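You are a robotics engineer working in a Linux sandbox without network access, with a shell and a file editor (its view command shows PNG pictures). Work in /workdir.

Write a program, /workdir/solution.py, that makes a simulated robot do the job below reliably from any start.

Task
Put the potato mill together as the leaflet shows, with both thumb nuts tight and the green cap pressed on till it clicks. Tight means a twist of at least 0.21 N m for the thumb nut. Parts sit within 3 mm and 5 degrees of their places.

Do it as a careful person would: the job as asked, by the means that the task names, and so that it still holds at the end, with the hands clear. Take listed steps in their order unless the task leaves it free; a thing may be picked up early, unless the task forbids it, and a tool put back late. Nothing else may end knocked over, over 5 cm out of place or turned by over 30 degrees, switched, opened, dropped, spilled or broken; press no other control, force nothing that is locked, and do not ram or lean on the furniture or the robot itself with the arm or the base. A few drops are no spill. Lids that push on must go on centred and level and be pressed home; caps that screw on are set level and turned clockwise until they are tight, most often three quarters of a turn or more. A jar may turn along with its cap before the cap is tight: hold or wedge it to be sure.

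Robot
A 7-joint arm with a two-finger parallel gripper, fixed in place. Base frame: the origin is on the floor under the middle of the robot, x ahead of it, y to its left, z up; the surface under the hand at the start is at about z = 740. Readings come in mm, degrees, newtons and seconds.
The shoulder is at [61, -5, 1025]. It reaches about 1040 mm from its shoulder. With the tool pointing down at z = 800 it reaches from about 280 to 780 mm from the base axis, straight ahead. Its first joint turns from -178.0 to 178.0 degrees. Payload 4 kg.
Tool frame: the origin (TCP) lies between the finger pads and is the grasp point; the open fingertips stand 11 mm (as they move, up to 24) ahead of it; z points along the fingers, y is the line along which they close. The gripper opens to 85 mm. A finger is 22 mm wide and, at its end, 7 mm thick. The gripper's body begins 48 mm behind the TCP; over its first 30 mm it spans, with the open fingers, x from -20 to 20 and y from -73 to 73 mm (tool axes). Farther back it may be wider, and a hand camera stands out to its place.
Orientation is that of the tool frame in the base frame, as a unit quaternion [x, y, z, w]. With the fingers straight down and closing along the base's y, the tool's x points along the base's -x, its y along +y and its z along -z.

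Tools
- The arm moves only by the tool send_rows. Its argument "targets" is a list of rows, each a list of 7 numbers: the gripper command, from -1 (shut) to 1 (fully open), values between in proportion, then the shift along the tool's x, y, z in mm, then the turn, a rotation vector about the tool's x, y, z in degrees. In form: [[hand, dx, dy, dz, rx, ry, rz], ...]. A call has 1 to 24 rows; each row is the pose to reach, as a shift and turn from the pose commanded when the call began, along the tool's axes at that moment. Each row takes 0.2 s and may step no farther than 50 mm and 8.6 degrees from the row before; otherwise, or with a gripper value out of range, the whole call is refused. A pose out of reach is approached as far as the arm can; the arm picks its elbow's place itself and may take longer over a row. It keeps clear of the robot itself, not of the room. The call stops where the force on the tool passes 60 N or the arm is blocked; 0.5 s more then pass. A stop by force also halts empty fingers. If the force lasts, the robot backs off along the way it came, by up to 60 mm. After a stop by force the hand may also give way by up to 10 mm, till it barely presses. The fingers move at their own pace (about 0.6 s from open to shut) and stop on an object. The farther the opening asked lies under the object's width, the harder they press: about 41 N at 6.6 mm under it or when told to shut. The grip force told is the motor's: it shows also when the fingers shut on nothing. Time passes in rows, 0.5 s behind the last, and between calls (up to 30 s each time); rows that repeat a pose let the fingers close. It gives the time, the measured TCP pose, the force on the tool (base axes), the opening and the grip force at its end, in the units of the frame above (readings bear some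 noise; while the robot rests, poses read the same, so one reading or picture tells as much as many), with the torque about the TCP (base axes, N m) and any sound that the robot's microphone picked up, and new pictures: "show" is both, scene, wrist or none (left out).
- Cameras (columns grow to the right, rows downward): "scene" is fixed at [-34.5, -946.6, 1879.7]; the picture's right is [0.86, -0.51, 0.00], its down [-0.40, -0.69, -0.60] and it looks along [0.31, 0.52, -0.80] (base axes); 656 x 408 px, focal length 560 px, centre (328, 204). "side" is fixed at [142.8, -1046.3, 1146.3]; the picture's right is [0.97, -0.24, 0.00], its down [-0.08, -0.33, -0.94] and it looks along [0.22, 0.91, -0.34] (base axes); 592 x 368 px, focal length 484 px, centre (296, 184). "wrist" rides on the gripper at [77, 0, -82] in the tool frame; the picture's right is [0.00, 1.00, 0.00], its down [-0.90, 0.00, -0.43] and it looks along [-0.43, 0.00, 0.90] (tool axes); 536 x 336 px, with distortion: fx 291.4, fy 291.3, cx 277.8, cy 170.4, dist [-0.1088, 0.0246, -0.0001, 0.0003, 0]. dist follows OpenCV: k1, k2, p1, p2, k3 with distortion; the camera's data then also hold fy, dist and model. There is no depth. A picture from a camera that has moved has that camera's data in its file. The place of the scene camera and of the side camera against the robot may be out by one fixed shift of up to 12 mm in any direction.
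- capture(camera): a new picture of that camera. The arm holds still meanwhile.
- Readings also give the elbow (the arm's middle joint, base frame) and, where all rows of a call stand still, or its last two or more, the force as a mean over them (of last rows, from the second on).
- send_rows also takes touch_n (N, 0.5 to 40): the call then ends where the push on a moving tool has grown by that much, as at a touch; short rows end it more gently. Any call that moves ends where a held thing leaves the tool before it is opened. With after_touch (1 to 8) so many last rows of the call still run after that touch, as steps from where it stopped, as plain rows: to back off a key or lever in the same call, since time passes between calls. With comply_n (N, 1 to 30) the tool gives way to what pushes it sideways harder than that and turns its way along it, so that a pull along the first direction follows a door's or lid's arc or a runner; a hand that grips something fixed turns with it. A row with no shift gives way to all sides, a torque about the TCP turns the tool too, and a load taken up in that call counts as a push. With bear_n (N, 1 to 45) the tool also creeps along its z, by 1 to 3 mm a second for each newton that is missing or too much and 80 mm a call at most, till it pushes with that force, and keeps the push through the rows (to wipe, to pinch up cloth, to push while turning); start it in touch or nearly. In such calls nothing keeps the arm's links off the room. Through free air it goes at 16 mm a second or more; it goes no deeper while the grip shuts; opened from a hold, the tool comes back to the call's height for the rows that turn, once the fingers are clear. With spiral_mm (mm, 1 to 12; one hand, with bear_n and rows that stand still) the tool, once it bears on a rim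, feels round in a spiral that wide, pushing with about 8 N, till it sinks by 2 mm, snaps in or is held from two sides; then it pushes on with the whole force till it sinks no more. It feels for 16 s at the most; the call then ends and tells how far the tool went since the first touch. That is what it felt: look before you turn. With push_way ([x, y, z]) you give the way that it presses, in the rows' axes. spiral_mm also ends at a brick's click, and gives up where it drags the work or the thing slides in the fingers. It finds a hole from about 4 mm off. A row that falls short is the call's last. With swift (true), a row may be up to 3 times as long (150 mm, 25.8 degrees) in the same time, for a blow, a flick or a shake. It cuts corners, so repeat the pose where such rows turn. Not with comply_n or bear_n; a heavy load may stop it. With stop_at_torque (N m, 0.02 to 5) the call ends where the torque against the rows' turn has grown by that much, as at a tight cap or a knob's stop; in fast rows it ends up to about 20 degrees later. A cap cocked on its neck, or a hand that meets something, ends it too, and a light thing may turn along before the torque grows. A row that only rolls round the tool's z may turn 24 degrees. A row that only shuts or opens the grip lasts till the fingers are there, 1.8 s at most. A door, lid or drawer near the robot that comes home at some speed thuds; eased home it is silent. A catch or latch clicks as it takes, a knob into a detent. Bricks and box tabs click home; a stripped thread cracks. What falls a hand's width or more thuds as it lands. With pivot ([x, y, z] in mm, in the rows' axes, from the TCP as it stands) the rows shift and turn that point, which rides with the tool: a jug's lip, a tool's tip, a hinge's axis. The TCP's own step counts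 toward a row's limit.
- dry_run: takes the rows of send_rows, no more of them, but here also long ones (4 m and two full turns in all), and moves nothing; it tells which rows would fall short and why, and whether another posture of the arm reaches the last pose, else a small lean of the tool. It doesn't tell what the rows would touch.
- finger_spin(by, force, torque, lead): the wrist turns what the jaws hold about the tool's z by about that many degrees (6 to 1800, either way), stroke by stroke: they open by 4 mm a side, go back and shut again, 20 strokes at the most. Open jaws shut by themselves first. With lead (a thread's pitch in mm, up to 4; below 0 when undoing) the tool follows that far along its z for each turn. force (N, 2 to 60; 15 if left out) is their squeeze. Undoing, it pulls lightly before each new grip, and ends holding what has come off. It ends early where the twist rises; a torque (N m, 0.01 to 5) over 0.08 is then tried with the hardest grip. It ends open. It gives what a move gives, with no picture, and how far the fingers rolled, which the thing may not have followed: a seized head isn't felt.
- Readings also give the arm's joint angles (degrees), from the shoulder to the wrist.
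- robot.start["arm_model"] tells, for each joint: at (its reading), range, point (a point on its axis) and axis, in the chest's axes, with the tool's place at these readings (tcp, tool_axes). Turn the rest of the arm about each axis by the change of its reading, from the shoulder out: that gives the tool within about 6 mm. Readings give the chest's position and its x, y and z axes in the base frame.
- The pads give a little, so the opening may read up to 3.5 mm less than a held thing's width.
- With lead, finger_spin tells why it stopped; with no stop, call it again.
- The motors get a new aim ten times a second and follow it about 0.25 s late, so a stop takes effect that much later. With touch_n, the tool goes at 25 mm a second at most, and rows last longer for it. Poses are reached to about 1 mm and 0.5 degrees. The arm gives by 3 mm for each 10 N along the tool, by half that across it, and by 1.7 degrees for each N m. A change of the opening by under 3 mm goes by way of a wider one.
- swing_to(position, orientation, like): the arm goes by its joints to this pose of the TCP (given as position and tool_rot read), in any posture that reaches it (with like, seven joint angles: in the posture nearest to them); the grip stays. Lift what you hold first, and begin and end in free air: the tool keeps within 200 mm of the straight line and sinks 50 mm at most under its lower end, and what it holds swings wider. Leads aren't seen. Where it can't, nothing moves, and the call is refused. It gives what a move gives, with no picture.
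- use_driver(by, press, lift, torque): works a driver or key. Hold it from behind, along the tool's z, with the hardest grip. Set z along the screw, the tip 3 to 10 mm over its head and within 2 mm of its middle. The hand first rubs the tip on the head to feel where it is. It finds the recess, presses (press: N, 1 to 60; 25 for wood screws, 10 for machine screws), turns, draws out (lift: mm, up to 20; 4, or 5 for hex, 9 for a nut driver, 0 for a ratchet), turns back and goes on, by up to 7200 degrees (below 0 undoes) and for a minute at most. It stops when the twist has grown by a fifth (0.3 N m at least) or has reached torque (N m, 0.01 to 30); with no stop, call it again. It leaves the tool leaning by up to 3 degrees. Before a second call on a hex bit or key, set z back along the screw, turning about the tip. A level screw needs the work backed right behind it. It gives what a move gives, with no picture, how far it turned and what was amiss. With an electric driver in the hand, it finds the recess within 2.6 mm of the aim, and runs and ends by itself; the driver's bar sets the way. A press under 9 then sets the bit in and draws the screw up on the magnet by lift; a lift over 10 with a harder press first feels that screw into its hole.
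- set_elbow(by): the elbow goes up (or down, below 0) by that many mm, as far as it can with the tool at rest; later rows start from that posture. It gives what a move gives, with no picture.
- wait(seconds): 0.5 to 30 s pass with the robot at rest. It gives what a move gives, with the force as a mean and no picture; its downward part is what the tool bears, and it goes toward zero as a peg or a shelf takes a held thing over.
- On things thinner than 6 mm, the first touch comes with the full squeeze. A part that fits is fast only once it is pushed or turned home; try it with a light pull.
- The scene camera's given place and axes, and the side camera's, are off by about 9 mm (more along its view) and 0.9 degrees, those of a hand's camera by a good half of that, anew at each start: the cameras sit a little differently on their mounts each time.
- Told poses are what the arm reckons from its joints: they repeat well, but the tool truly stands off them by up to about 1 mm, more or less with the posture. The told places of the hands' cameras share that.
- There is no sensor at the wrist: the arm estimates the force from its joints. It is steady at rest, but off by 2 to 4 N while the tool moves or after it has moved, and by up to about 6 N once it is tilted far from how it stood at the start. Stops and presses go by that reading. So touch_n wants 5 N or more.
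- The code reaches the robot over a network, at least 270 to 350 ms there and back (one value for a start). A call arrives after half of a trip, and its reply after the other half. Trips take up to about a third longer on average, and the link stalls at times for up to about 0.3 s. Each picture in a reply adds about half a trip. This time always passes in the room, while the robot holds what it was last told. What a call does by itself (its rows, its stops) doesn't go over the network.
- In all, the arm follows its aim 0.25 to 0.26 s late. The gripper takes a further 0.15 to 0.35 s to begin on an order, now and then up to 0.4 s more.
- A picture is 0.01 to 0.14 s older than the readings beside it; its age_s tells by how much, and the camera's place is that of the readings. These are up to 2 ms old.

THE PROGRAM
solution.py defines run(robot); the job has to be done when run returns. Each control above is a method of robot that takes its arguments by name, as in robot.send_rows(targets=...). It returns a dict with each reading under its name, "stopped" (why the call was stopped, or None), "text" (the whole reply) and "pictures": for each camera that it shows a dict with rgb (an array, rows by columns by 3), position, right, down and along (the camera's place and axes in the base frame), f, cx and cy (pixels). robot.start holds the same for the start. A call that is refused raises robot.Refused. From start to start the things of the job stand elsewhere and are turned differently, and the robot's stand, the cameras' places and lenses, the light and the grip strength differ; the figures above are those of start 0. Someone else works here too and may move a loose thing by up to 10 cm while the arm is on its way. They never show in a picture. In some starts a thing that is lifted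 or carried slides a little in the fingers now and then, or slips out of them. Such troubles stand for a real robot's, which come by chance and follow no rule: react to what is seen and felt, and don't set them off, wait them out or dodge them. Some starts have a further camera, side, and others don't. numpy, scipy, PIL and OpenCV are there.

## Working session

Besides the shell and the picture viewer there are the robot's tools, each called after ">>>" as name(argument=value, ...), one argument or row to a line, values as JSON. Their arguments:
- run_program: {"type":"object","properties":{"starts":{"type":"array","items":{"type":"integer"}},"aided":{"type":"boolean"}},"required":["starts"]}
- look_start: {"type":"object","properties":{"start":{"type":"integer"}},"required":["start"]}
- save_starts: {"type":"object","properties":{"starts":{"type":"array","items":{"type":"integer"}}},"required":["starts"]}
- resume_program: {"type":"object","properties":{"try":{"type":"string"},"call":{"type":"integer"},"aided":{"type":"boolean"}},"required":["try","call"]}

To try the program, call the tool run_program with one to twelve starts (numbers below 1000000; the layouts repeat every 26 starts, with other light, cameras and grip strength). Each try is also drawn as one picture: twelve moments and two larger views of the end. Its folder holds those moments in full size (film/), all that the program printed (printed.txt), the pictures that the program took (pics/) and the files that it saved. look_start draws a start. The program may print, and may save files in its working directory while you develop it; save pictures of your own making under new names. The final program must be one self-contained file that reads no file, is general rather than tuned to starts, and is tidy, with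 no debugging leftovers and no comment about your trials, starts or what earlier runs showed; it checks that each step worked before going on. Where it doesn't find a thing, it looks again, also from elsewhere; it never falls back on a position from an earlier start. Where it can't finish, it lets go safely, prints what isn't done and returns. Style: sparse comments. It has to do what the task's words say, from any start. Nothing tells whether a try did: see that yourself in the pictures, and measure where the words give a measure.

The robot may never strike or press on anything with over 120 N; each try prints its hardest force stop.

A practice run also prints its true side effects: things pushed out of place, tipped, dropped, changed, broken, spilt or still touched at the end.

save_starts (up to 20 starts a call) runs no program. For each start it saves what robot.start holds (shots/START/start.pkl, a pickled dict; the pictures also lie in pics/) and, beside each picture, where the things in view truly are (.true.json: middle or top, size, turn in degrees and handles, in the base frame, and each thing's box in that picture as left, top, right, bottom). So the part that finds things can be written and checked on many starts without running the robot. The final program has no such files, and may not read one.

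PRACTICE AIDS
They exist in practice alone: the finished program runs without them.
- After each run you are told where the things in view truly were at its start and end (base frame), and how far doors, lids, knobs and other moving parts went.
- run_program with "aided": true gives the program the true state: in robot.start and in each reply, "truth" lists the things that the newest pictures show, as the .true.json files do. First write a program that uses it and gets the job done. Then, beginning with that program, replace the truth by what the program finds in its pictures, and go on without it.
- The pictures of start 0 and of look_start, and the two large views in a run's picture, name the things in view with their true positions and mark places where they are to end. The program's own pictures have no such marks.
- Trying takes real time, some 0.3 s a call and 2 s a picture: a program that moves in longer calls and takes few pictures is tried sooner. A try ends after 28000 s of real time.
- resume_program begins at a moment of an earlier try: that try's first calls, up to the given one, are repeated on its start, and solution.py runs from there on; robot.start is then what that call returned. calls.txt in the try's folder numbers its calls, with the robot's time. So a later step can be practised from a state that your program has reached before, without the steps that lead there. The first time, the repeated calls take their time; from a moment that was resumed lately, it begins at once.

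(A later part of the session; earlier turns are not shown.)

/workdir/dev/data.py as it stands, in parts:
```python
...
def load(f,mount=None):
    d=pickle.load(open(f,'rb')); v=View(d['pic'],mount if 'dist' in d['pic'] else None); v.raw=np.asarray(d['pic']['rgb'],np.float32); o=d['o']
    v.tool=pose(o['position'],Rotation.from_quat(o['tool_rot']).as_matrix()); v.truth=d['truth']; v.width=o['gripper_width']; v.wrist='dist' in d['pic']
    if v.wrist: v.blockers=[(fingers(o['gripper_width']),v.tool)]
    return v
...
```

```bash
cd /workdir && cat src/d_plan.py src/e_arm.py
```

```text
# ---------------------------------------------------------------- reach and clearance

SHOULDER = np.array([60, 0, 1025.])
UPPER_ARM, FOREARM, WRIST = 420.8, 314.3, 309.5
MAST = np.array([-55, 167, 0.])
TRUNK = np.vstack([rod(50, 740, 1100).skin(12) + SHOULDER * X, rod(36, 740, 1500).skin(12) + MAST])
APPROACH = 60


def forward(q):
    """Elbow, wrist and tool pose at joint angles q."""
    R = rz(q[0]) @ ry(q[1])
    elbow = SHOULDER + UPPER_ARM * R[:, 2]
    R = R @ rz(-q[2]) @ ry(q[3])
    wrist = elbow + FOREARM * R[:, 2]
    R = R @ rz(-q[4]) @ ry(q[5]) @ rz(180 - q[6])
    return elbow, wrist, pose(wrist + WRIST * R[:, 2], R)


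def mast_gap(elbow, wrist):
    s = np.linspace(0, 1, 12)[:, None]
    P = np.vstack([SHOULDER + s * (elbow - SHOULDER), elbow + s * (wrist - elbow)])
    return norm((P - MAST)[:, :2], axis=1).min()


def posture(T):
    """Elbow-up joint angles for a tool pose, the elbow swung aside only for the mast; None if out of reach."""
    W = T[:3, 3] - WRIST * T[:3, 2] - SHOULDER
    if not 255 < norm(W) < 727:
        return None
    ahead = bearing(W)
    for j1 in np.arange(min(ahead, 95), min(ahead, 95) - 31, -5):
        a, b, c = rz(-j1) @ W
        k = (UPPER_ARM ** 2 + a * a + b * b + c * c - FOREARM ** 2) / (2 * UPPER_ARM * np.hypot(a, c))
        if k > .999:
            return None
        j2 = 90 - np.degrees(np.arctan2(c, a) + np.arccos(k))
        elbow = SHOULDER + UPPER_ARM * (rz(j1) @ ry(j2))[:, 2]
        if mast_gap(elbow, SHOULDER + W) < 100:
            continue
        f = ry(-j2) @ [a, b, c] - UPPER_ARM * Z
        j3, j4 = -bearing(f), angle(f, Z)
        M = (rz(j1) @ ry(j2) @ rz(-j3) @ ry(j4)).T @ T[:3, :3] @ rz(180)
        sign = 1 if M[0, 2] > 0 else -1
        q = np.array([j1, j2, j3, j4, -bearing(sign * M[:2, 2]), sign * angle(M[:, 2], Z),
                      -bearing(sign * M[2, :2] * [-1, 1])])
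        return q if abs(q[2]) < 85 and abs(q[5]) < 112 and abs(q[6]) < 135 else None


def strain(T):
    """How awkward a tool pose is for the arm."""
    q = posture(T)
    if q is None:
        return np.inf
    return (abs(q[6]) / 90) ** 3 + (q[4] / 50) ** 2 + np.clip(28 - q[5], 0, 30) / 5 + max(0, 28 - q[3]) / 5


def hand_gap(T, width, cloud, sweep=0):
    """The least distance of the hand from the table and the cloud; all but the fingers counts as 4 mm thicker."""
    spans = hand_spans(width)
    spans[:, 0, 2] -= sweep
    extra = np.r_[0, 1, np.full(len(spans) - 2, 4)]
    up = T[2, :3]
    table = (np.minimum(spans[:, 0] * up, spans[:, 1] * up)[:, ::2].sum(1) - spans[:, 1, 1] * abs(up[1])
             + T[2, 3] - TABLE - extra).min()
    P = apply(inv(T), cloud)
    P[:, 1] = abs(P[:, 1])
    P = P[(P[:, 1] < 110) & (abs(P[:, 0] - 20) < 120) & (P[:, 2] < 55), None]
    d = np.maximum(spans[:, 0] - P, P - spans[:, 1])
    gaps = norm(np.maximum(d, 0), axis=2) + np.minimum(d.max(2), 0) - extra
    return gaps.min(initial=30) if table > .8 else -9


def backed(T, by):
    return T @ pose(-by * Z)


def between(A, B, s):
    return pose(A[:3, 3] + s * (B[:3, 3] - A[:3, 3]), A[:3, :3] @ turn(s * turn_of(A[:3, :3].T @ B[:3, :3])))


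def steps(A, B, shift, spin):
    n = int(max(norm(B[:3, 3] - A[:3, 3]) / shift, norm(turn_of(A[:3, :3].T @ B[:3, :3])) / spin)) + 1
    return [between(A, B, (i + 1) / n) for i in range(n)]


class Room:
    """What the hand has to keep clear of while it handles `thing`."""

    def __init__(self, things, thing=None):
        self.cloud = np.vstack([TRUNK] + [t.cloud() for t in things if t is not thing])
        free = [t.cloud() for t in things] + [t.T[:3, 3] + 270 * S[:3, 0] for t in things if t.kind is BASE for S in ROUND]
        self.sides = ConvexHull(np.vstack([TRUNK] + free)[:, :2]).equations if things else np.zeros((1, 3))

    def near(self, p):
        return self.cloud[norm(self.cloud - p, axis=1) < 420]

    def overhang(self, T):
        """How far the hand stands out over the area that the things show to be free of walls."""
        P = apply(T, [(103, 0, -95), (-64, 0, -95), (0, 74, -70), (0, -74, -70), (50, 0, -350), (-50, 0, -350),
                      (0, 50, -350), (0, -50, -350)])
        return max(0, (P[:, :2] @ self.sides[:, :2].T + self.sides[:, 2]).max())

    def gap(self, T, width, load=None):
        """`load` is a carried thing, posed in the tool's frame."""
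        gap = hand_gap(T, width, self.cloud)
        if load:
            box = Box(load.shape.middle, np.ptp(load.shape.cloud, axis=0))
            gap = min(gap, box.gap(apply(inv(T @ load.T), self.cloud)).min())
        return gap

    def line_gap(self, A, B, width, load):
        path = steps(A, B, 20, 8)
        return min(self.gap(T, width, load) for T in path) if all(posture(T) is not None for T in path) else -99

    def free_spots(self, kind, outline):
        """The roomiest spots of the table within an outline of places where things have stood."""
        sides = ConvexHull(outline[:, :2]).equations
        xs, ys = (np.arange(a, b, 30) for a, b in zip(outline.min(0)[:2], outline.max(0)[:2]))
        spots = [np.array([x, y, TABLE]) for x in xs for y in ys if (sides @ [x, y, 1]).max() < -kind.shape.radius]
        tall = .6 * np.minimum(self.cloud[:, 2] - TABLE, 150)

        def worth(p):
            free = (norm((self.cloud - p)[:, :2], axis=1) - tall).min() - kind.shape.radius
            return min(free, 70) - abs(norm((p - SHOULDER)[:2]) - 500) / 6 if free > 5 else -np.inf

        chosen = []
        for p in sorted(spots, key=worth, reverse=True):
            if len(chosen) < 3 and worth(p) > -np.inf and all(norm(p - c) > 80 for c in chosen):
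                chosen.append(p)
        return chosen

    def aloft(self, T, width, load, height):
        """A pose over T, drawn in towards the robot if need be, with hand and load above `height`."""
        low = apply(T @ load.T, load.shape.cloud)[:, 2].min() if load else T[2, 3] - 30
        if low > height:
            return T
        inward, best = unit((SHOULDER - T[:3, 3]) * [1, 1, 0]), (-np.inf, T)
        for pull in (0, 25, -25, 50, -50, 80, 120, 160, 210):
            up = shifted(T, (height - low) * Z + pull * inward)
            gap = self.line_gap(T, up, width, load)
            best = max(best, (min(gap, 12) - abs(pull) / 60, up), key=lambda b: b[0])
            if gap > 12:
                break
        return best[1]


def cheapest(options, limit, penalty):
    """The best of (cost, value) options once penalty(value) is added, if under the limit."""
    best = None
    for cost, value in sorted(options, key=lambda o: o[0]):
        if cost >= limit:
            break
        cost += penalty(value)
        if cost < limit:
            limit, best = cost, (cost, value)
    return best


Plan = collections.namedtuple("Plan", "cost thing grip start goal release")


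def plan_transfer(thing, goals, rise, room, slide=0, shunned=()):
    """The best grip, and the part's poses before and after, to bring it down from `rise` over one of the goals.

    The part may be let go up to `slide` above its goal. Returns None if no grip serves for both ends.
    """
    kind, best, limit = thing.kind, None, 60
    starts = [thing.T @ F @ S for F in kind.flips for S in kind.turns]
    at_start, at_goal = room.near(thing.T[:3, 3]), room.near(goals[0][:3, 3])

    def crowding(T, gap):
        return np.inf if gap < .4 else np.interp(gap, [0, 2, 7, 20], [24, 14, 3, 0]) + max(0, room.overhang(T) - 50) / 8

    def facing(poses):
        """Those at which the hand comes from above, with the fingers about level."""
        return [P for P in poses if P[2, :3] @ grip.T[:3, 2] < -.55 and abs(P[2, :3] @ grip.T[:3, 1]) < .45]

    def pick_penalty(start):
        T = start @ grip.T
        if any(norm(T - S) < 3 and norm((T - S)[:3, :3]) < .1 for S in shunned):
            return np.inf
        if posture(backed(T, APPROACH)) is None or posture(shifted(T, 35 * Z)) is None:
            return np.inf
        return crowding(T, hand_gap(T, grip.open, at_start, APPROACH))

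    def release_height(goal):
        for up in np.arange(0, slide + 1, 8):
            gap = min(hand_gap(shifted(goal @ grip.T, h * Z), grip.open, at_goal, 20) for h in (up, up + 25))
            if gap > (2 if up + 8 > slide else 6):
                return up, gap
        return 0, -1

    def place_penalty(goal):
        up, gap = release_height(goal)
        return up / 16 + crowding(goal @ grip.T, gap) + strain(shifted(goal @ grip.T, rise * Z))

    for grip in sorted(kind.grips, key=lambda g: g.cost):
        if grip.cost >= limit:
            break
        if not facing(starts) or not facing(goals):
            continue
        if hand_gap(shifted(grip.T, 2000 * Z), grip.open, kind.shape.cloud + 2000 * Z, APPROACH) < 1:
            continue
        pick = cheapest([(strain(S @ grip.T), S) for S in facing(starts)], limit - grip.cost, pick_penalty)
        place = pick and cheapest([(strain(G @ grip.T), G) for G in facing(goals)], limit - grip.cost - pick[0],
                                  place_penalty)
        if place:
            limit = grip.cost + pick[0] + place[0]
            best = Plan(limit, thing, grip, pick[1], place[1], release_height(place[1])[0])
    return best


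def plan_setting_down(thing, spot, room, shunned=()):
    """Ways to bring a part to a spot on the table: standing, or else lying so that it can be stood up from there."""
    kind = thing.kind
    choices = [[kind.lying(spot, 0, yaw) for yaw in range(0, 360, 15)]]
    if not thing.upright():
        homeward = bearing(SHOULDER - spot) + 90
        choices += [[kind.lying(spot, tilt, homeward + yaw) @ S for S in kind.turns]
                    for tilt in kind.rests[:0:-1] for yaw in (0, 50, -50, 100, -100)]
    return filter(None, (plan_transfer(thing, goals, 35, room, 0, shunned) for goals in choices))


def hemmed(thing, things, shunned=()):
    """What it costs just to take a part up and put it back."""
    plan = plan_transfer(thing, [thing.T @ S for S in thing.kind.turns], 35, Room(things, thing), 0, shunned)
    return plan.cost if plan else np.inf


def plan_stroke(nut, room):
    """The widest swing of the hand round a nut, as a grip and its tool poses in the tightening sense."""
    cloud, options = room.near(nut.T[:3, 3]), []
    for grip in nut.kind.grips[:7]:
        ring = [nut.T @ pose(R=rz(-a)) @ grip.T for a in range(0, 360, 8)]
        costs = np.array([strain(T) if hand_gap(T, grip.open, cloud) > 1.5 else np.inf for T in ring])
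        stride = 1 if grip.lean else 2
        for first, length in itertools.product(range(len(ring)), range(3, 12)):
            run = (first + np.arange(stride * length + 1)) % len(ring)
            if costs[run].max() < 5:
                options.append((len(run) - abs(grip.lean) / 4 - costs[run].mean(), grip, [ring[i] for i in run[::stride]]))
    if not options:
        raise Failed("the hand has no room to turn it")
    return max(options, key=lambda o: o[0])[1:]


# ---------------------------------------------------------------- moving the arm

class Arm:
    def __init__(self, robot):
        self.robot, self.asked, self.mount, self.bias = robot, 85, np.eye(4), np.zeros(3)
        self.loaded, self.gripped, self.heard = False, 0, ""
        self.note(robot.start)

    def note(self, reply):
        """Takes in a reply's readings and returns why the call was stopped, if it was."""
        self.reply, self.q, self.width = reply, np.array(reply["joint angles"]), reply["gripper_width"]
        self.T = pose(reply["position"] + self.bias, Rotation.from_quat(reply["tool_rot"]).as_matrix())
        self.heard += "".join(line for line in reply["text"].splitlines() if line.startswith("heard"))
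        if self.loaded and (self.width < max(1, self.gripped - 6) or "left the tool" in (reply["stopped"] or "")):
            self.loaded = False
            raise Failed("it slipped out of the fingers")
        return reply["stopped"]

    def send(self, path, origin=None, widths=None, **options):
        """Sends poses as rows. `origin` is the pose last commanded, where that is known."""
        moves = inv(self.T if origin is None else origin) @ path
        rows = [np.r_[np.clip(width / 42.5 - 1, -1, 1), M[:3, 3], turn_of(M[:3, :3])].round(4).tolist()
                for M, width in zip(moves, widths or itertools.repeat(self.asked))]
        try:
            return self.note(self.robot.send_rows(targets=rows, show="none", **options))
        except self.robot.Refused as why:
            raise Failed(f"a move was refused: {why}")

    def move(self, T, step=35, spin=7.5, **options):
        """Goes straight to T, easing in at the end."""
        for _ in range(12):
            path = steps(self.T, T, step, spin)
            if len(path) < 24:
                return self.send(path[:-1] + [between(([self.T] + path)[-2], T, .7), T], **options)
            stopped = self.send(path[:22], **options)
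            if stopped:
                return stopped
        return "it makes no headway"

    def set_fingers(self, width):
        self.asked, self.loaded = width, False
        self.send([self.T])

    def check(self, stopped, T):
        if stopped and norm(self.T[:3, 3] - T[:3, 3]) > 10:
            raise Failed(f"the arm was stopped: {stopped}")

    def swing(self, T):
        q = posture(T)
        if q is None:
            raise Failed("a pose is out of reach")
        try:
            self.check(self.note(self.robot.swing_to(position=(T[:3, 3] - self.bias).tolist(), like=q.tolist(),
                                                     orientation=Rotation.from_matrix(T[:3, :3]).as_quat().tolist())), T)
        except self.robot.Refused:
            for P in [forward(j)[2] for j in np.linspace(self.q, q, 5)[1:-1]] + [T]:
                self.check(self.move(P), P)

    def travel(self, T, room, load=None):
        """Goes to T over the top of things, or straight if it is near and the way is clear."""
        over = None
        if len(steps(self.T, T, 35, 7.5)) > 4 or room.line_gap(self.T, T, self.width, load) < 8:
            for height in TABLE + np.array([125, 170, 205, 250, 295]):
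                up, over = (room.aloft(P, self.width, load, height) for P in (self.T, T))
                a, b = posture(up), posture(over)
                if a is not None and b is not None and all(
                        room.gap(forward(q)[2], self.width, load) > 18 for q in np.linspace(a, b, 25)[1:-1]):
                    break
            if up is not self.T:
                self.check(self.move(up, 25 if load else 35), up)
            self.swing(over)
        if over is not T:
            self.check(self.move(T), T)

    def look(self):
        view = View(self.robot.capture(camera="wrist")["pictures"]["wrist"], self.mount)
        offset = (view.told @ inv(CAMERA))[:3, 3] - self.T[:3, 3]
        self.bias, self.T = self.bias + offset, shifted(self.T, offset)
        view.blockers = [(fingers(self.width), self.T)]
        return view

    def viewpoint(self, target, eye, twist, room):
        """A tool pose that aims the camera at the target from about `eye`, the last joint near `twist`."""
        def penalty(T):
            return np.inf if room.gap(T, self.width) < 25 or room.overhang(T) > 60 else 0

        options = []
        for pull in (0, 50, 100, 160, 230, -50, -100):
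            at = eye - pull * unit((eye - SHOULDER) * [1, 1, 0])
            for roll in range(0, 360, 15):
                T = pose(at, align(Z, target - at) @ rz(roll)) @ inv(CAMERA)
                cost = strain(T) + abs(pull) / 12
                if cost < np.inf:
                    options.append((cost + abs(posture(T)[6] - twist) / 15, T))
        best = cheapest(options, 99, penalty)
```

```bash
cd /workdir && cat src/c_view.py src/f_find.py
```

```text
# ---------------------------------------------------------------- pictures and model fitting

class View:
    """One picture. `told` is the camera's pose as read, `mount` the correction found for it."""

    def __init__(self, pic, mount=None):
        self.rgb = cv2.GaussianBlur(np.asarray(pic["rgb"], np.float32), (0, 0), .6)
        R = Rotation.from_matrix(np.c_[pic["right"], pic["down"], pic["along"]]).as_matrix()
        self.told = pose(pic["position"], R)
        self.T = self.told if mount is None else self.told @ mount
        self.f = np.array([pic["f"], pic.get("fy", pic["f"])])
        self.centre = np.array([pic["cx"], pic["cy"]])
        self.dist = np.array(pic.get("dist", np.zeros(5)))
        self.size = np.array(self.rgb.shape[1::-1])
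        self.blockers = []

    def pixels(self, P, T=None):
        C = apply(inv(self.T if T is None else T), P)
        xy = np.clip(C[..., :2] / np.maximum(C[..., 2:], 1), -1.6, 1.6)
        x, y, (k1, k2, p1, p2) = xy[..., :1], xy[..., 1:], self.dist[:4]
        r = x * x + y * y
        xy = xy * (1 + k1 * r + k2 * r * r + 2 * (p1 * y + p2 * x)) + r * [p2, p1]
        return xy * self.f + self.centre

    def inside(self, uv, margin=3):
        return ((uv > margin) & (uv < self.size - 1 - margin)).all(-1)

    def sample(self, image, uv):
        if not uv.size:
            return np.zeros(uv.shape[:-1] + image.shape[2:])
        out = cv2.remap(image, np.float32(uv).reshape(len(uv), -1, 2), None, cv2.INTER_LINEAR,
                        borderMode=cv2.BORDER_REPLICATE)
        return out.reshape(uv.shape[:-1] + image.shape[2:])

    def clear(self):
        """1 where the fingers leave the picture free."""
        mask = np.ones(self.rgb.shape[:2], np.float32)
        for shape, T in self.blockers:
            for solid in shape.solids:
                cv2.fillConvexPoly(mask, cv2.convexHull(np.int32(self.pixels(apply(T, solid.skin(20))))), 0)
        return mask

    def shows(self, P, others=()):
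        ok = self.inside(self.pixels(P))
        for shape, T in [*self.blockers, *others]:
            if ok.any():
                ok[ok] = ~shape.hides(apply(inv(T), P[ok]), apply(inv(T), self.T[:3, 3]))
        return ok

    def outline(self, shape, T, others=(), spacing=2.5):
        """Visible edge points of a shape (in its own frame) and their normals in the picture."""
        eye = apply(inv(T), self.T[:3, 3])
        P, way = shape.edges(eye, spacing * norm(eye - shape.middle) / self.f[0])
        keep = self.shows(apply(T, P), others)
        P, way = P[keep], way[keep]
        d = self.pixels(apply(T, P + .1 * way)) - self.pixels(apply(T, P))
        return P, unit(d) @ [[0, 1], [-1, 0]]

    def match(self, shape, T, reach, others=()):
        """For each edge point, the picture's edge within `reach` pixels of it and its weight."""
        P, n = self.outline(shape, T, others)
        uv = self.pixels(apply(T, P))
        s = np.arange(-np.ceil(reach) - 1, np.ceil(reach) + 1.1, .5)
        line = uv[:, None] + s[:, None] * n[:, None]
        side = (n @ [[0, 1], [-1, 0]])[:, None]
        rgb = sum(self.sample(self.rgb, line + k * side) for k in (-1, 0, 1)) / 3
        g = norm(rgb[:, 2:] - rgb[:, :-2], axis=2)
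        lo, mid, hi = g[:, :-2], g[:, 1:-1], g[:, 2:]
        contrast = mid / np.sqrt(rgb[:, 2:-2].sum(2) + 30)
        strength = np.where((mid >= lo) & (mid > hi) & (contrast > .17), contrast / (contrast + .5), 0)
        i = np.arange(len(P)), (strength * np.exp(-(s[2:-2] / reach) ** 2)).argmax(1)
        off = s[2:-2][i[1]] + .25 * (hi[i] - lo[i]) / np.maximum(2 * mid[i] - lo[i] - hi[i], 1e-6)
        return P, n, uv + np.clip(off, -reach - 1, reach + 1)[:, None] * n, strength[i]

    def support(self, shape, T, others=(), tolerance=1.):
        """How many edge points show, and how many of them the picture bears out."""
        P, n, uv, w = self.match(shape, T, 2, others)
        near = abs(((self.pixels(apply(T, P)) - uv) * n).sum(1)) < tolerance
        return np.array([len(P), (near & (w > 0)).sum()])


def descend(misfit, x, weight, leeway, scale):
    """Robust Gauss-Newton steps; each x stays near 0 as far as its leeway says."""
    for _ in range(2):
        r = misfit(x)
        J = np.stack([(misfit(x + d) - r) / .01 for d in .01 * np.eye(len(x))], 1)
        for _ in range(2):
            w = weight / (1 + (r / scale) ** 2)
            step = -np.linalg.solve(J.T * w @ J + np.diag(leeway ** -2.), J.T @ (w * r) + x / leeway ** 2)
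            x, r = x + step, r + J @ step
    return x


def fit(shape, T, views, leeway, reaches=(3, 2, 1.5, 1.2), others=(), frame=np.eye(3)):
    """Moves T onto the edges. `leeway` is that of each shift and turn in `frame` (0: fixed)."""
    leeway = np.array(leeway, float)
    axes = np.kron(np.eye(2), frame)[:, leeway > 0]
    x = np.zeros(axes.shape[1])
    for reach in reaches:
        seen = [(v, *v.match(shape, nudged(T, axes @ x), reach, others)) for v in views]

        def misfit(x):
            M = nudged(T, axes @ x)
            return np.hstack([((v.pixels(apply(M, P)) - uv) * n).sum(1) for v, P, n, uv, _ in seen])

        x = descend(misfit, x, np.hstack([s[4] for s in seen]), leeway[leeway > 0], .4 * reach)
    return nudged(T, axes @ x)


def calibrate(views, things, mount, reaches):
    """Adjusts the hand camera's mount and the things' places together, so that all views agree."""
    def posed(i, x):
        dx, dy, yaw = x[6 + 3 * i:9 + 3 * i]
        return nudged(things[i].T, np.array([dx, dy, 0, 0, 0, yaw]))

    x = np.zeros(6 + 3 * len(things))
    leeway = np.array([4, 4, 4, .7, .7, .7] + [8, 8, 4] * len(things))
    for reach in reaches:
        seen = [(v, i, *v.match(t.shape, posed(i, x), reach)) for v in views for i, t in enumerate(things)
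                if v.inside(v.pixels(t.middle()), -60)]

        def misfit(x):
            M, T = mount @ nudged(np.eye(4), x[:6]), [posed(i, x) for i in range(len(things))]
            return np.hstack([((v.pixels(apply(T[i], P), v.told @ M) - uv) * n).sum(1) for v, i, P, n, uv, _ in seen])

        x = descend(misfit, x, np.hstack([s[-1] for s in seen]), leeway, .4 * reach)
        for v in views:
            v.T = v.told @ mount @ nudged(np.eye(4), x[:6])
    for i, t in enumerate(things):
        t.T = posed(i, x)
    return mount @ nudged(np.eye(4), x[:6])


# ---------------------------------------------------------------- finding things

def share(counts):
    return counts[1] / (counts[0] + 5)


def blurred(image, sigma):
    return cv2.GaussianBlur(np.float32(image), (0, 0), sigma)


def grown(mask, size):
    return cv2.dilate(np.float32(mask), np.ones((size, size)))


def edge_field(view):
    """Each pixel's edge direction as a double-angle vector, of length near 1 on a clear edge."""
    root = np.sqrt(view.rgb + 8)
    gx, gy = cv2.Sobel(root, -1, 1, 0), cv2.Sobel(root, -1, 0, 1)
    power = (gx * gx + gy * gy).sum(2)
    field = np.dstack([(gx * gx - gy * gy).sum(2), 2 * (gx * gy).sum(2)])
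    return field / (power + 1.5 + 8 * np.median(power))[..., None]


def scan(shape, poses, fields, axes, span, step):
    """Slides each pose over a grid along the axes; returns (score, pose) where it best meets the edges."""
    ticks = np.arange(-(span // step), span // step + 1) * step
    grid = np.array(list(itertools.product(ticks, repeat=len(axes))))
    found = []
    for T in poses:
        score = np.zeros(len(grid))
        for view, field in fields:
            P, n = view.outline(shape, T, spacing=np.clip(shape.radius / 10, 3, 8))
            P = apply(T, P)
            slopes = np.stack([(view.pixels(P + a) - view.pixels(P - a)).ravel() / 2 for a in axes])
            seen = view.sample(field, view.pixels(P) + (grid @ slopes).reshape(len(grid), -1, 2))
            score += seen[..., 0] @ (n[:, 0] ** 2 - n[:, 1] ** 2) + seen[..., 1] @ (2 * n.prod(1)) - .1 * len(P)
        found.append((score.max(), shifted(T, grid[score.argmax()] @ axes)))
    return sorted(found, key=lambda f: -f[0])


def footprint(thing, ground, margin):
    ij = ((thing.cloud() - ground[0, 0]) / 3).round().astype(int)[:, :2]
    ij = ij[((ij >= 0) & (ij < len(ground))).all(1)]
    mask = np.zeros(ground.shape[:2])
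    mask[ij[:, 1], ij[:, 0]] = 1
    return grown(mask, margin) > 0


def clash(a, b):
    """Whether two things would be in one place. The sieve's holes look like the edges of any grey part."""
    if b.kind is LEAFLET:
        x, y, z = apply(inv(b.T), a.cloud()).T
        return ((abs(x) < 210) & (y > .55 * z - 97)).any()
    if b.kind is SIEVE and a.kind.tint == "grey":
        return norm((a.middle() - b.middle())[:2]) < 48
    return norm(a.middle() - b.middle()) < 16


class Search:
    """Looks for things in a set of pictures, within `reach` of a place on the table."""

    def __init__(self, views, place, reach):
        self.views, self.place, self.reach = views, np.r_[place[:2], TABLE], reach
        logs = {v: np.log(blurred(v.rgb, .6) + 4) @ np.float32([[0, 1, 0], [1, -1, 1], [0, 0, -1]]) for v in views}
        lit = {v: np.median(c[c[..., 0] > np.percentile(c[..., 0], 65)], 0) for v, c in logs.items()}
        white = np.median(list(lit.values()), 0)
        self.colours = {v: np.moveaxis(c - [lit[v][0], *white[1:]], 2, 0) for v, c in logs.items()}
        self.edges = {v: edge_field(v) for v in views}

    def tinted(self, view, kind):
        return TINTS[kind.tint](*self.colours[view])

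    def seeds(self, kind, things, deck=None):
        """Spots on the table or a deck where the views agree on a patch of the kind's colour, the likeliest first."""
        centre, reach = self.place, min(self.reach, 420) if kind is LEAFLET else self.reach
        if deck:
            centre, reach = deck.middle() * [1, 1, 0] + (deck.cloud()[:, 2].min() + DECKS[deck.kind]) * Z, 180
        ticks = np.arange(-reach, reach, 3.)
        ground = centre + np.dstack([*np.meshgrid(ticks, ticks), np.zeros([len(ticks)] * 2)])
        total, weight = np.zeros((2, *ground.shape[:2]))
        for view in self.views:
            mask, sharp = self.tinted(view, kind), norm(self.edges[view], axis=2) > .5
            if kind is LEAFLET:
                mask = blurred(sharp, 12) > .25
            elif kind.tint == "grey":
                mask = mask * grown(sharp, 3)
            uv = view.pixels(ground + (120 if kind is LEAFLET else min(kind.height / 2, 15)) * Z)
            seen = view.inside(uv) * view.sample(view.clear(), uv)
            total += seen * np.sqrt(view.sample(blurred(mask, 1), uv))
            weight += seen
        agreed = (total / (weight + .5)) ** 2
        for t in things:
            if t.kind is LEAFLET:
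                P = apply(inv(t.T), ground)
                agreed[(P[..., 1] > -95) & (abs(P[..., 0]) < 215) | (P[..., 1] > 70)] = 0
            elif t.kind.tint == kind.tint or t.shape.radius < 40 or kind is LEAFLET:
                agreed[footprint(t, ground, 3)] = 0
        size = np.sqrt(np.ptp(kind.shape.cloud, axis=0)[:2].prod()) / 8
        blobs = blurred(agreed, size) - blurred(agreed, 2.5 * size)
        peaks = (blobs == ndimage.maximum_filter(blobs, int(3 * size))) & (blobs > .012)
        peaks &= (norm(ground - self.place, axis=2) < self.reach + 30) & (norm(ground[..., :2], axis=2) > 150)
        if deck:
            peaks &= footprint(deck, ground, 9)
        return ground[peaks][np.argsort(-blobs[peaks])]

    def best_views(self, P, things):
        others = [(t.shape, t.T) for t in things]
        around = P + 25 * np.array([X, -X, Y, -Y, Z])
        shown = {v: v.shows(around, others).mean() ** 2 / norm(v.T[:3, 3] - P) for v in self.views}
        return sorted((v for v in self.views if shown[v]), key=shown.get)[-4:]

    def judge(self, thing, views, things):
        """Edge points in view, and those of them that lie on an edge of the thing's colour."""
        counts = np.zeros(2)
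        for view in views:
            P, n, uv, w = view.match(thing.shape, thing.T, 2, thing.neighbours(things))
            near = abs(((view.pixels(apply(thing.T, P)) - uv) * n).sum(1)) < 1.1
            counts += len(P), view.sample(grown(self.tinted(view, thing.kind), 7), uv) @ (near & (w > 0))
        return counts

    def fields(self, kind, spot, blur, things):
        """The best views of a spot, each with its edges of the kind's colour blurred by so many mm."""
        return [(v, blurred(self.edges[v] * grown(self.tinted(v, kind), 7)[..., None],
                            blur * v.f[0] / norm(v.T[:3, 3] - spot))) for v in self.best_views(spot + 15 * Z, things)]

    def candidate(self, kind, seed, things):
        radius, plane = kind.shape.radius, np.array([X, Y])
        step = np.clip(radius / 20, 2, 6)
        fields, found = self.fields(kind, seed, .7 * step, things), [(-np.inf, 0, Thing(kind, pose()))]
        for tilt in kind.rests if fields else ():
            poses = [kind.lying(seed, tilt, yaw) for yaw in kind.yaws(tilt, 100 * step / radius)]
            poses = [T for T in poses if kind is not LEAFLET or T[:3, 1] @ seed > 0]
            T = scan(kind.shape, poses, fields, plane, 12 + .6 * radius, step)[0][1]
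            for fine in (3, 1.5) if radius > 110 else ():
                fields = self.fields(kind, T[:3, 3], .7 * fine, things) or fields
                poses = [T @ pose(R=rz(a * fine / 2.5 + flip)) for a in range(-6, 7) for flip in (0, 180)[:1 + (kind is STAND)]]
                T = scan(kind.shape, poses, fields, plane, 10 * fine, fine)[0][1]
            found.append(self.settle(Thing(kind, T), [f[0] for f in fields], things))
        return max(found, key=lambda f: f[0])

    def askew(self, guess, things):
        """Like `candidate`, for a part near a guess that may have come to rest against other things."""
        kind, T, middle = guess.kind, guess.T, pose(guess.shape.middle)
        fine = np.clip(kind.shape.radius / 25, 1.3, 2.5)
        for most, swing, step in ((3.2, 13, 1.8 * fine), (1.5, 10, 1.4 * fine), (1.5, 5, fine)):
            fields = self.fields(kind, (T @ middle)[:3, 3], .7 * step, things)
            if len(fields) < 2:
                return -np.inf, 0, guess
            turns = [v for v in itertools.product(range(-3, 4), range(-3, 4), [0] if kind.turns is ROUND else [-1, 0, 1])
                     if norm(v[:2]) < most]
            poses = [T @ middle @ pose(R=turn(swing * np.array(v))) @ inv(middle) for v in turns]
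            T = scan(kind.shape, poses, fields, np.eye(3), 5 * step, step)[0][1]
        evidence, support, thing = self.settle(Thing(kind, T), [f[0] for f in fields], things, [3, 3, 3, 4, 4, 4])
        return .85 * evidence if thing.cloud()[:, 2].min() > TABLE - 4 else -np.inf, support - .06, thing

    def settle(self, thing, views, things, leeway=None):
        """Fits a thing to the views; returns the evidence for it, the share of its edges found, and the thing."""
        others = thing.neighbours(things)
        thing.T = fit(thing.shape, thing.T, views, leeway or thing.leeway(5), (4, 2.5, 1.5), others)
        counts = self.judge(thing, views, things)
        if thing.kind.grips and len(views) > 1 and .4 < share(counts) < .7:
            slanted = Thing(thing.kind, fit(thing.shape, thing.T, views, [3, 3, 2, 4, 4, 4], (4, 2.5, 1.5), others))
            better = self.judge(slanted, views, things)
            if share(better) > max(share(counts) + .15, .72):
                thing.T, counts = slanted.T, better
        return (counts[1] - .45 * counts[0]) / max(len(views), 2), share(counts), thing

    def holds(self, thing, things):
        """Whether a thing is still about where it was, as far as the views tell. Its pose is made exact."""
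        views = self.best_views(thing.middle() + 10 * Z, [t for t in things if t is not thing and not t.placed])
        if len(views) < 2:
            return True
        _, support, fitted = self.settle(Thing(thing.kind, thing.T), views, things=[t for t in things if t is not thing])
        if support > .6:
            thing.T = fitted.T
        return support > .45

    def find(self, wanted, things, least, fallen=False):
        """Adds to `things` those of the wanted kinds that show with at least that much evidence."""
        decks = [t for t in things if t.kind in DECKS and t.upright()
                 and norm((t.middle() - self.place)[:2]) < self.reach + t.shape.radius]
        seeds = [(kind, self.seeds(kind, things, deck)) for kind in dict.fromkeys(wanted)
                 for deck in [None] + [d for d in decks if kind.shape.radius < 70 and d.kind.tint != kind.tint]]
        found = []
        for rank in range(10):
            fresh = [self.candidate(kind, spots[rank], things) for kind, spots in seeds if rank < len(spots)]
            found += fresh + [self.askew(f[2], things) for f in fresh if fallen and rank < 4 and .25 < f[1] < .8]
            missing, chosen = list(wanted), []
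            for evidence, support, thing in sorted(found, key=lambda f: -f[0]):
                apart = not any(clash(thing, t) for t in things + [c[1] for c in chosen])
                if thing.kind in missing and evidence > least and support > (.6 if thing.kind.grips else .5) and apart:
                    missing.remove(thing.kind)
                    chosen.append((support, thing))
            if not missing and rank >= len(wanted) - 1 and min(c[0] for c in chosen) > .8 - .025 * rank:
                break
        self.found = found  # DEV
        things += [c[1] for c in chosen]
        return missing
```

```bash
cd /workdir && cat dev/hook.py dev/world.py dev/run_dev.py dev/state.py dev/sub.py dev/t3.py dev/t6.py dev/lib.py dev/data.py dev/nuts.py
```

```text
# ---- development hooks
import pickle, time, os
_log=open('log.txt','a',buffering=1)
def log(*a):
    print(*[np.round(x,2).tolist() if isinstance(x,(np.ndarray,float)) else x for x in a],file=_log)
class Spy:
    def __init__(s,r):
        s.r=r; s.start=r.start; s.Refused=r.Refused; s.n=0; s.truth=list(r.start.get('truth',[])); s.last=r.start; s.shots=0; s.t0=time.time()
    def __getattr__(s,name):
        def call(**k):
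            s.n+=1
            try: o=getattr(s.r,name)(**k)
            except s.Refused as e:
                log(f'  #{s.n} {name} REFUSED',str(e)[:200]); raise
            if 'truth' in o and o.get('pictures'):
                s.truth=o['truth']+[t for t in s.truth if s.n<45 and not any(t['name']==u['name'] and t['centre']==u['centre'] for u in o['truth'])]
            if name=='capture':
                p=o['pictures'][k['camera']]
                p=dict(p,rgb=np.asarray(p['rgb'],np.uint8)); pickle.dump(dict(pic=p,o={a:b for a,b in s.last.items() if a not in('pictures','truth','text')},truth=o.get('truth')),open(f'p{s.n:04d}.pkl','wb'))
                log(f'  #{s.n} capture',k['camera'])
            elif name!='dry_run':
                s.last=o
                extra=[l for l in o['text'].split('\n') if not l.startswith(('time_s','position','tool_rot','force','wrist_t','gripper_','joint a','elbow','chest','mean f','joints allow','stopped in'))]
                kk={a:b for a,b in k.items() if a not in('targets','show','position','orientation','like')}
                if 'targets' in k: kk['n']=len(k['targets']); kk['to']=np.round(k['targets'][-1],1).tolist()
                log(f'  #{s.n} {name}',kk,'t',round(o['time_s'],1),'p',np.round(o['position'],1).tolist(),'F',np.round(o['force'],0).astype(int).tolist(),'w',o['gripper_width'],'q',np.round(o['joint angles']).astype(int).tolist(),o['stopped'] or '',' | '.join(extra)[:400])
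            return o
        return call
KINDS={'mill base':BASE,'catch bowl':BOWL,'mill hopper':HOPPER,'sieve disc':SIEVE,'paddle spindle':SPINDLE,'brass collar':COLLAR,'black sleeve':BLACK,'cream sleeve':CREAM,'bridge bar':BRIDGE,'mill crank':CRANK,'thumb nut':NUT,'end cap':CAP,'leaflet':LEAFLET,'parts stand':STAND}
def from_truth(t):
    k=KINDS[t['name']]; c=np.array(t['centre'],float)
    if t['tilt']<20: return Thing(k,pose([c[0],c[1],t['foot_top_z'][0]],rz(t['yaw'])))
    R=rz(t["yaw"])@rx(t["tilt"])
    return Thing(k,pose(c-R@[0,0,k.height/2],R))
def things_of(ts):
    out=[]
    for t in ts:
        if t['name'] in KINDS:
            n=from_truth(t)
            if not any(o.kind is n.kind and norm(o.middle()-n.middle())<12 for o in out): out.append(n)
    return out
def error(job,thing):
    c=[t for t in job.arm.robot.truth if KINDS.get(t['name']) is thing.kind]
    if not c: return ''
    m=apply(thing.T,thing.kind.height/2*Z) if thing.kind not in (LEAFLET,CRANK) else thing.middle(); t=min(c,key=lambda t:norm(m-t['centre']))
    return f"TRUE-est {np.round(t['centre']-m,1).tolist()} c {[int(x) for x in t['centre']]} yaw {t['yaw']}/{bearing(thing.T[:3,0]):.0f} tilt {t['tilt']}/{angle(thing.T[:3,2],Z):.1f}"
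def dump(job):
    a=job.arm
    pickle.dump(dict(things=[(t.kind.name,t.T,t.placed) for t in job.things],steps=[job.things.index(s.thing) for s in job.steps if s.thing],outline=job.outline,mount=a.mount,bias=a.bias,hand=a.asked,t=a.reply['time_s'],p=a.reply['position']),open(f'state{a.robot.n:04d}.pkl','wb'))
    return round(a.reply['time_s'])
def restore(job):
    import glob
    a=job.arm; S=[(pickle.load(open(f,'rb')),f) for f in glob.glob(f'/workdir/runs/*_start{START}/state*.pkl')]
    s,f=min((s for s in S if 'steps' in s[0]),key=lambda s:abs(s[0]['t']-a.reply['time_s'])+norm(np.array(s[0]['p'])-a.reply['position']))
    log('restored',f); K={k.name:k for k in KINDS.values()}
    for n,T,pl in s['things']:
        job.things.append(Thing(K[n],T)); job.things[-1].placed=pl
    for st,i in zip(job.steps,s['steps']): st.thing=job.things[i]; st.done=True
    job.outline=s['outline']
    a.mount,a.bias,a.asked=s['mount'],s['bias'],s['hand']; a.note(a.reply); np.save('mount.npy',a.mount)
START=int(os.getcwd().split('start')[-1].split('_')[0])
def stress(job):
    a=job.arm; swing=a.swing; done=set(); rng=np.random.default_rng(START)
    def dropping(T):
        step=next(s for s in job.steps if not s.done)
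        if a.loaded and step not in done and step.kind.name in DROP[START]:
            done.add(step); path=steps(a.T,T,40,7.5)[:21]; k=int(rng.integers(0,max(1,len(path)*2//3))); path=(path+[path[-1]]*3)[:k+3]; w=min(1,(a.width+12)/42.5-1)
            rows=[[w if k<=i<k+2 else -1,*map(float,M[:3,3]),*map(float,turn_of(M[:3,:3]))] for i,M in enumerate(inv(a.T)@path)]
            log('DROP',step.kind.name,k,len(path)); a.loaded=False; a.note(a.robot.send_rows(targets=rows,show='none')); a.set_fingers(0); raise Failed('it slipped out of the fingers')
        swing(T)
    a.swing=dropping
def run(robot):
    import traceback
    robot=Spy(robot); job=Job(robot)
    if START in DROP: stress(job)
    try:
        if robot.start['time_s']>1: restore(job)
        else: job.survey(); job.clear_site()
        for step in job.steps[:LAST]:
            if not step.done:
                if START in DROP and step.kind is NUT: job.tighten=lambda step: setattr(step.thing,'T',shifted(step.thing.T,.5*Z))
                job.perform(step)
        log('DONE'); print('done')
    except Failed as e: log('FAILED',e,robot.n,dump(job)); print('failed',e)
    except Exception: log('CRASH',traceback.format_exc()); print('crash')
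    job.withdraw()
    log('real',time.time()-robot.t0,'cpu',time.process_time(),'sim',job.arm.reply['time_s'])
LAST=99
DROP={4:('cream sleeve','thumb nut','cap','crank'),7:('thumb nut','cap','crank','brass collar'),8:('spindle','sieve disc','thumb nut','cap'),15:('bowl','hopper','bridge','spindle')}
from lay import *
def load_state(f):
    s=pickle.load(open(f,'rb')); job=Job.__new__(Job); job.steps=leaflet_steps(); K={k.name:k for k in KINDS.values()}; job.things=[]
    for n,T,pl in s['things']:
        job.things.append(Thing(K[n],T)); job.things[-1].placed=pl
    for st,i in zip(job.steps,s['steps']): st.thing=job.things[i]
    job.outline=s['outline']; return job
def last(run): return sorted(glob.glob(f'/workdir/runs/{run}/state*.pkl'))[-1]
def why(thing,room,n=8):
    kind=thing.kind; starts=[thing.T@F@S for F in kind.flips for S in kind.turns]; cl=room.near(thing.T[:3,3]); out=[]
    for g in kind.grips:
        for S in starts:
            T=S@g.T
            if T[2,2]<-.55 and abs(T[2,1])<.45:
                out.append((round(hand_gap(T,g.open,cl,APPROACH),1),round(strain(T),1),posture(backed(T,APPROACH)) is not None,posture(shifted(T,35*Z)) is not None,round(float(g.lean)),g.open,round(room.overhang(T)),round(bearing(T[:3,0]))))
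    ok=[o for o in out if o[1]<99]; print(len(out),'reachable',len(ok))
    for o in sorted(ok,key=lambda o:-o[0])[:n]: print('  ',*o)
def sub(p,*pairs):
    s=open(p).read()
    for a,b in pairs:
        assert s.count(a)==1,(p,s.count(a),a)
        s=s.replace(a,b)
    open(p,'w').write(s)
def swap(p,start,end,new):
    s=open(p).read(); a=s.index(start); b=s.index(end,a) if end else len(s); open(p,'w').write(s[:a]+new+s[b:])
from data import *
def view(run,n):
    v=load(f'/workdir/runs/{run}/p{n:04d}.pkl',np.load(f'/workdir/runs/{run}/mount.npy')); v.tool=shifted(v.tool,(v.told@inv(CAMERA))[:3,3]-v.tool[:3,3]); v.blockers=[(fingers(v.width),v.tool)]; return v
if __name__=='__main__':
  ims=[]
  for n in (170,173):
    v=view('013_start2',n); tr=[t for t in v.truth if 'spindle' in t['name']][0]; print(tr, v.tool.round(2))
    y=v.tool[:3,1]; c=np.array(tr['centre'])-[2,-1.3,0]
    for a in (0,7,-7):
        R=turn(a*y)@rz(tr['yaw']); T=pose(c-R@[0,0,47.5],R)
        T2=fit(SPINDLE.shape,T,[v],[2,2,2,1,1,1],(3,2,1.2)); print(a,share(v.support(SPINDLE.shape,T2)),angle(T2[:3,2],Z),(T2-T)[:3,3].round(1))
        ims.append(overlay(v,[(SPINDLE.shape,T2)],c,70,400))
  cv2.imwrite('/tmp/a.png',np.vstack([np.hstack(ims[:3]),np.hstack(ims[3:])]))
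from t3 import *
import time,re
def state(run,n):
    f=[f for f in sorted(glob.glob(f'/workdir/runs/{run}/state*.pkl')) if int(f[-8:-4])<=n][-1]; s=pickle.load(open(f,'rb')); K={k.name:k for k in KINDS.values()}; out=[]
    for nm,T,pl in s['things']: out.append(Thing(K[nm],T)); out[-1].placed=pl
    return out
def case(run,n,kind,k=3):
    N=[int(f[-8:-4]) for f in sorted(glob.glob(f'/workdir/runs/{run}/p*.pkl')) if int(f[-8:-4])>=n][:k]; V=[view(run,i) for i in N]
    tr=[t for v in V for t in v.truth if KINDS.get(t['name']) is kind]; things=[t for t in state(run,n) if t.kind is not kind]
    return V,tr,things
def err(t,tr):
    m=apply(t.T,t.kind.height/2*Z) if t.kind is not CRANK else t.middle(); c=min(tr,key=lambda c:norm(c['centre']-m)); return (c['centre']-m).round(0).tolist(),c['tilt'],round(angle(t.T[:3,2],Z))
CASES=[('013_start15',82,BOWL),('013_start8',128,SIEVE),('013_start8',128,SPINDLE),('013_start8',195,SIEVE),('013_start8',195,SPINDLE),('013_start7',325,NUT),('013_start4',400,SPINDLE)]
if __name__=='__main__':
  for run,n,kind in CASES:
    V,tr,things=case(run,n,kind)
    if not tr: print(run,'unseen'); continue
    S=Search(V,np.array(tr[0]['centre'])+[20,20,0],260); t0=time.time(); S.find([kind],list(things),7); t1=time.time()
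    print(run,n,kind.name,tr[0]['centre'],round(t1-t0,1))
    for e,s,t in sorted(S.found,key=lambda f:-f[0])[:5]:
        t0=time.time(); a=S.askew(t,things); print('  ',round(e,1),round(s,2),err(t,tr),'->',round(a[0],1),round(a[1],2),err(a[2],tr),round(time.time()-t0,1))
import glob,pickle,sys,json
sys.path.insert(0,'/workdir/dev')
from mont import mont
SRC=''.join(open(f).read() for f in sorted(glob.glob('/workdir/src/*.py')))
exec(compile(SRC,'src','exec'))
def overlay(v,items,P=None,h=None,out=440,others=(),dots=True):
    rgb=getattr(v,'raw',v.rgb)
    if P is None: s=out/v.size[0]; M=np.array([[s,0,.5*s-.5],[0,s,.5*s-.5]]); sz=(out,int(v.size[1]*s))
    else:
        u=v.pixels(np.array(P,float)); s=out/(2*h); M=np.array([[s,0,out/2-u[0]*s],[0,s,out/2-u[1]*s]]); sz=(out,out)
    g=200/np.percentile(rgb,90)
    im=cv2.warpAffine(np.clip(rgb[:,:,::-1]*g,0,255).astype(np.uint8),M,sz,flags=cv2.INTER_CUBIC)
    for sh,T in items:
        Q,n=v.outline(sh,T,others)
        for q in v.pixels(apply(T,Q))@M[:,:2].T+M[:,2]:
            cv2.circle(im,(int(q[0]*8),int(q[1]*8)),6,(0,255,0),-1,cv2.LINE_AA,3)
    return im
def log(*a): pass
def error(*a): return ''
def extra(*a): pass
from lib import *
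exec(open('/workdir/dev/world.py').read())
def load(f,mount=None):
    d=pickle.load(open(f,'rb')); v=View(d['pic'],mount if 'dist' in d['pic'] else None); v.raw=np.asarray(d['pic']['rgb'],np.float32); o=d['o']
    v.tool=pose(o['position'],Rotation.from_quat(o['tool_rot']).as_matrix()); v.truth=d['truth']; v.width=o['gripper_width']; v.wrist='dist' in d['pic']
    if v.wrist: v.blockers=[(fingers(o['gripper_width']),v.tool)]
    return v
def survey_of(run,n=9):
    V=[load(f) for f in sorted(glob.glob(f'/workdir/runs/{run}/p*.pkl'))[:n+1]]
    W=things_of([t for v in V for t in v.truth or []])
    return [v for v in V if v.wrist][:n],W
import re,sys,glob
for r in sys.argv[1:]:
    L=open(r+'/log.txt').read(); out=[]
    for sec in L.split('===== thumb nut')[1:]:
        sec=sec.split('=====')[0]
        if '\nstroke' not in sec: continue
        a,b=sec.split('\nstroke',1); y=lambda s:re.findall(r'\nplaced .* c \[.*, (\d+)\] yaw (-?[\d.]+)',s)
        ya,yb=y(a),y(b)
        if ya and yb: out.append((round((float(ya[-1][1])-float(yb[-1][1])+180)%360-180),yb[-1][0],b.count('\nwrench')))
    print(r[5:],out)
```

```bash
cd /workdir && python -c "
import pickle
s=pickle.load(open('shots/0/start.pkl','rb'))
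for j in s['arm_model']['joints'] if 'joints' in s['arm_model'] else s['arm_model'].items(): print(j)
" | cut -c1-260; sed -n '/===== crank/,$p' runs/018_start22/log.txt | grep -v '^  #' | cut -c1-230
```

```text
('at', [11.22, 30.25, 42.69, 83.68, -20.78, 74.17, -146.76])
('range', [[-175.0, 175.0], [-126.0, 126.0], [-175.0, 175.0], [2.0, 145.0], [-175.0, 175.0], [-117.0, 117.0], [-175.0, 175.0]])
('point', [[60.0, 0.0, -128.4], [61.0, -5.3, 0.0], [166.3, 9.1, 181.7], [273.0, 35.1, 361.3], [443.4, -69.5, 302.2], [528.7, -125.3, 273.3], [528.8, -125.1, 105.8]])
('axis', [[0.0, 0.0, 1.0], [-0.1946, 0.9809, 0.0], [-0.4942, -0.0981, -0.8638], [0.4314, 0.835, -0.3416], [-0.8046, 0.5274, 0.273], [0.5482, 0.8364, -0.0002], [0.0003, 0.0001, 1.0]])
('slides', [False, False, False, False, False, False, False])
('tcp', [528.7, -125.1, -36.2])
('tool_axes', [[-1.0, 0.0, 0.0003], [0.0, 1.0, -0.0001], [-0.0003, -0.0001, -1.0]])
===== crank 368 843
plan [('crank', 24, 6)] 0
pick crank lean 24.0 cost 6.27 support 0.87 moved 0.64 TRUE-est [-0.6, 0.9, 0.0] c [571, 645, 765] yaw -154.0/-154 tilt 0/0.0
width 21.8 21.5
in hand 0.79 0.79 shift [-0.56, 0.42, 0.18] turn [0.09, 0.17, -0.01] TRUE-est [-1.4, 1.3, 1.1] c [152, 490, 967] yaw -92.0/-92 tilt 0/0.3
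mate [109, 60] [0.12, 0.59, 0.0] [0.05, -0.37, 0.03] TRUE-est [-1.6, -0.6, -0.2] c [121, 490, 872] yaw 89.0/88 tilt 1/0.2
in hand 0.88 0.88 shift [-0.42, 0.36, 0.43] turn [0.23, -0.01, -0.2] TRUE-est [-1.9, 1.7, 1.2] c [122, 492, 957] yaw -92.0/-92 tilt 1/0.3
mate [51, 41] [0.26, -0.08, 0.0] [-0.05, -0.17, 0.95] TRUE-est [-1.7, -0.6, -0.2] c [121, 490, 872] yaw 89.0/89 tilt 1/0.3
down left 24.26 rise 25.5 [0.39, 0.05] [-1.3, -0.2, 0.3]
in hand 0.88 0.88 shift [-0.2, -0.04, 0.31] turn [0.15, -0.01, 0.04] TRUE-est [-2.3, 1.8, 1.7] c [120, 492, 958] yaw -91.0/-91 tilt 0/0.2
mate [53, 38] [-0.08, 0.07, 0.0] [-0.12, 0.18, -2.06] TRUE-est [-1.8, -0.7, -0.2] c [121, 490, 872] yaw 88.0/87 tilt 1/0.0
down left 23.75 rise 25.5 [-0.09, 0.82] [-0.5, 0.1, 1.2]
in hand 0.88 0.88 shift [-0.13, -0.03, 0.26] turn [0.08, 0.03, 0.09] TRUE-est [-1.9, 1.7, 2.6] c [121, 493, 959] yaw -93.0/-93 tilt 1/0.1
mate [48, 33] [0.44, -0.22, 0.0] [0.02, 0.82, 1.32] TRUE-est [-2.9, -0.5, -0.2] c [121, 490, 872] yaw 88.0/89 tilt 2/0.8
down left 22.13 rise 25.5 [-0.32, 2.72] [-0.5, -0.3, -0.6]
in hand 0.8 0.8 shift [-0.56, 0.01, 0.49] turn [0.11, -0.12, -0.18] TRUE-est [-2.0, 3.2, 4.1] c [122, 493, 960] yaw -92.0/-91 tilt 5/0.0
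mate [92, 62] [0.01, -0.02, 0.0] [-0.12, 0.25, 1.26] TRUE-est [-3.1, -0.6, 0.8] c [121, 490, 873] yaw 88.0/90 tilt 2/1.1
down left 19.83 rise 25.5 [-0.29, 0.62] [-1.1, -1.4, -2.4]
TROUBLE it does not go on
in hand 0.77 0.77 shift [-0.84, -0.37, 0.09] turn [-0.17, -0.08, 0.36] TRUE-est [2.3, 2.2, 4.8] c [572, 646, 805] yaw -154.0/-154 tilt 7/0.1
base now [-0.0, 0.01, 0.0] TRUE-est [-1.7, 1.1, 0.3] c [120, 490, 821] yaw -91.0/89 tilt 0/0.0
plan [('crank', 36, 23)] 0
pick crank lean 36.0 cost 23.06 support 0.85 moved 2.96 TRUE-est [-1.3, 1.2, 0.0] c [572, 647, 765] yaw -155.0/-155 tilt 0/0.0
width 20.7 21.4
in hand 0.45 0.45 shift [0.07, -0.42, 0.08] turn [0.05, -0.04, -0.05] TRUE-est [26.3, 20.6, -52.1] c [177, 527, 915] yaw -43.0/-90 tilt 58/0.1
mate [0, 0] [0.0, 0.0, 0.0] [0.0, 0.0, 0.0] TRUE-est [-3.1, -0.6, -0.2] c [121, 490, 872] yaw 88.0/90 tilt 1/1.1
TROUBLE it slipped out of the fingers
base now [0.21, 0.16, 0.0] TRUE-est [-1.9, 1.0, 0.3] c [120, 490, 821] yaw -91.0/89 tilt 0/0.0
seated? [0.96, 0.86, -0.46] 0.13
found crank [38.08, 0.75] TRUE-est [-1.1, -2.0, 9.2] c [231, 553, 760] yaw 179.0/177 tilt 88/90.0
base now [-0.6, -0.46, 0.0] TRUE-est [-1.3, 1.4, 0.3] c [120, 490, 821] yaw -91.0/89 tilt 0/0.0
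base now [0.12, 0.52, 0.0] TRUE-est [-1.4, 0.9, 0.3] c [120, 490, 821] yaw -91.0/89 tilt 0/0.0
base now [-0.26, -0.15, 0.0] TRUE-est [-1.2, 1.0, 0.3] c [120, 490, 821] yaw -91.0/89 tilt 0/0.0
found crank [19.0, 0.66] TRUE-est [-1.0, 1.2, 9.2] c [231, 553, 760] yaw 179.0/180 tilt 88/90.0
base now [0.1, -0.36, 0.0] TRUE-est [-1.3, 1.4, 0.3] c [120, 490, 821] yaw -91.0/89 tilt 0/0.0
base now [0.18, 0.39, 0.0] TRUE-est [-1.5, 1.0, 0.3] c [120, 490, 821] yaw -91.0/89 tilt 0/0.0
base now [-0.14, 0.05, 0.0] TRUE-est [-1.3, 1.0, 0.3] c [120, 490, 821] yaw -91.0/89 tilt 0/0.0
found crank [19.78, 0.66] TRUE-est [-1.0, 1.0, 9.2] c [231, 553, 760] yaw 179.0/180 tilt 88/90.0
base now [0.2, -0.3, 0.0] TRUE-est [-1.5, 1.3, 0.3] c [120, 490, 821] yaw -91.0/89 tilt 0/0.0
FAILED it was not found 544 1376
real 2156.99 cpu 248.12 sim 1383.2
```

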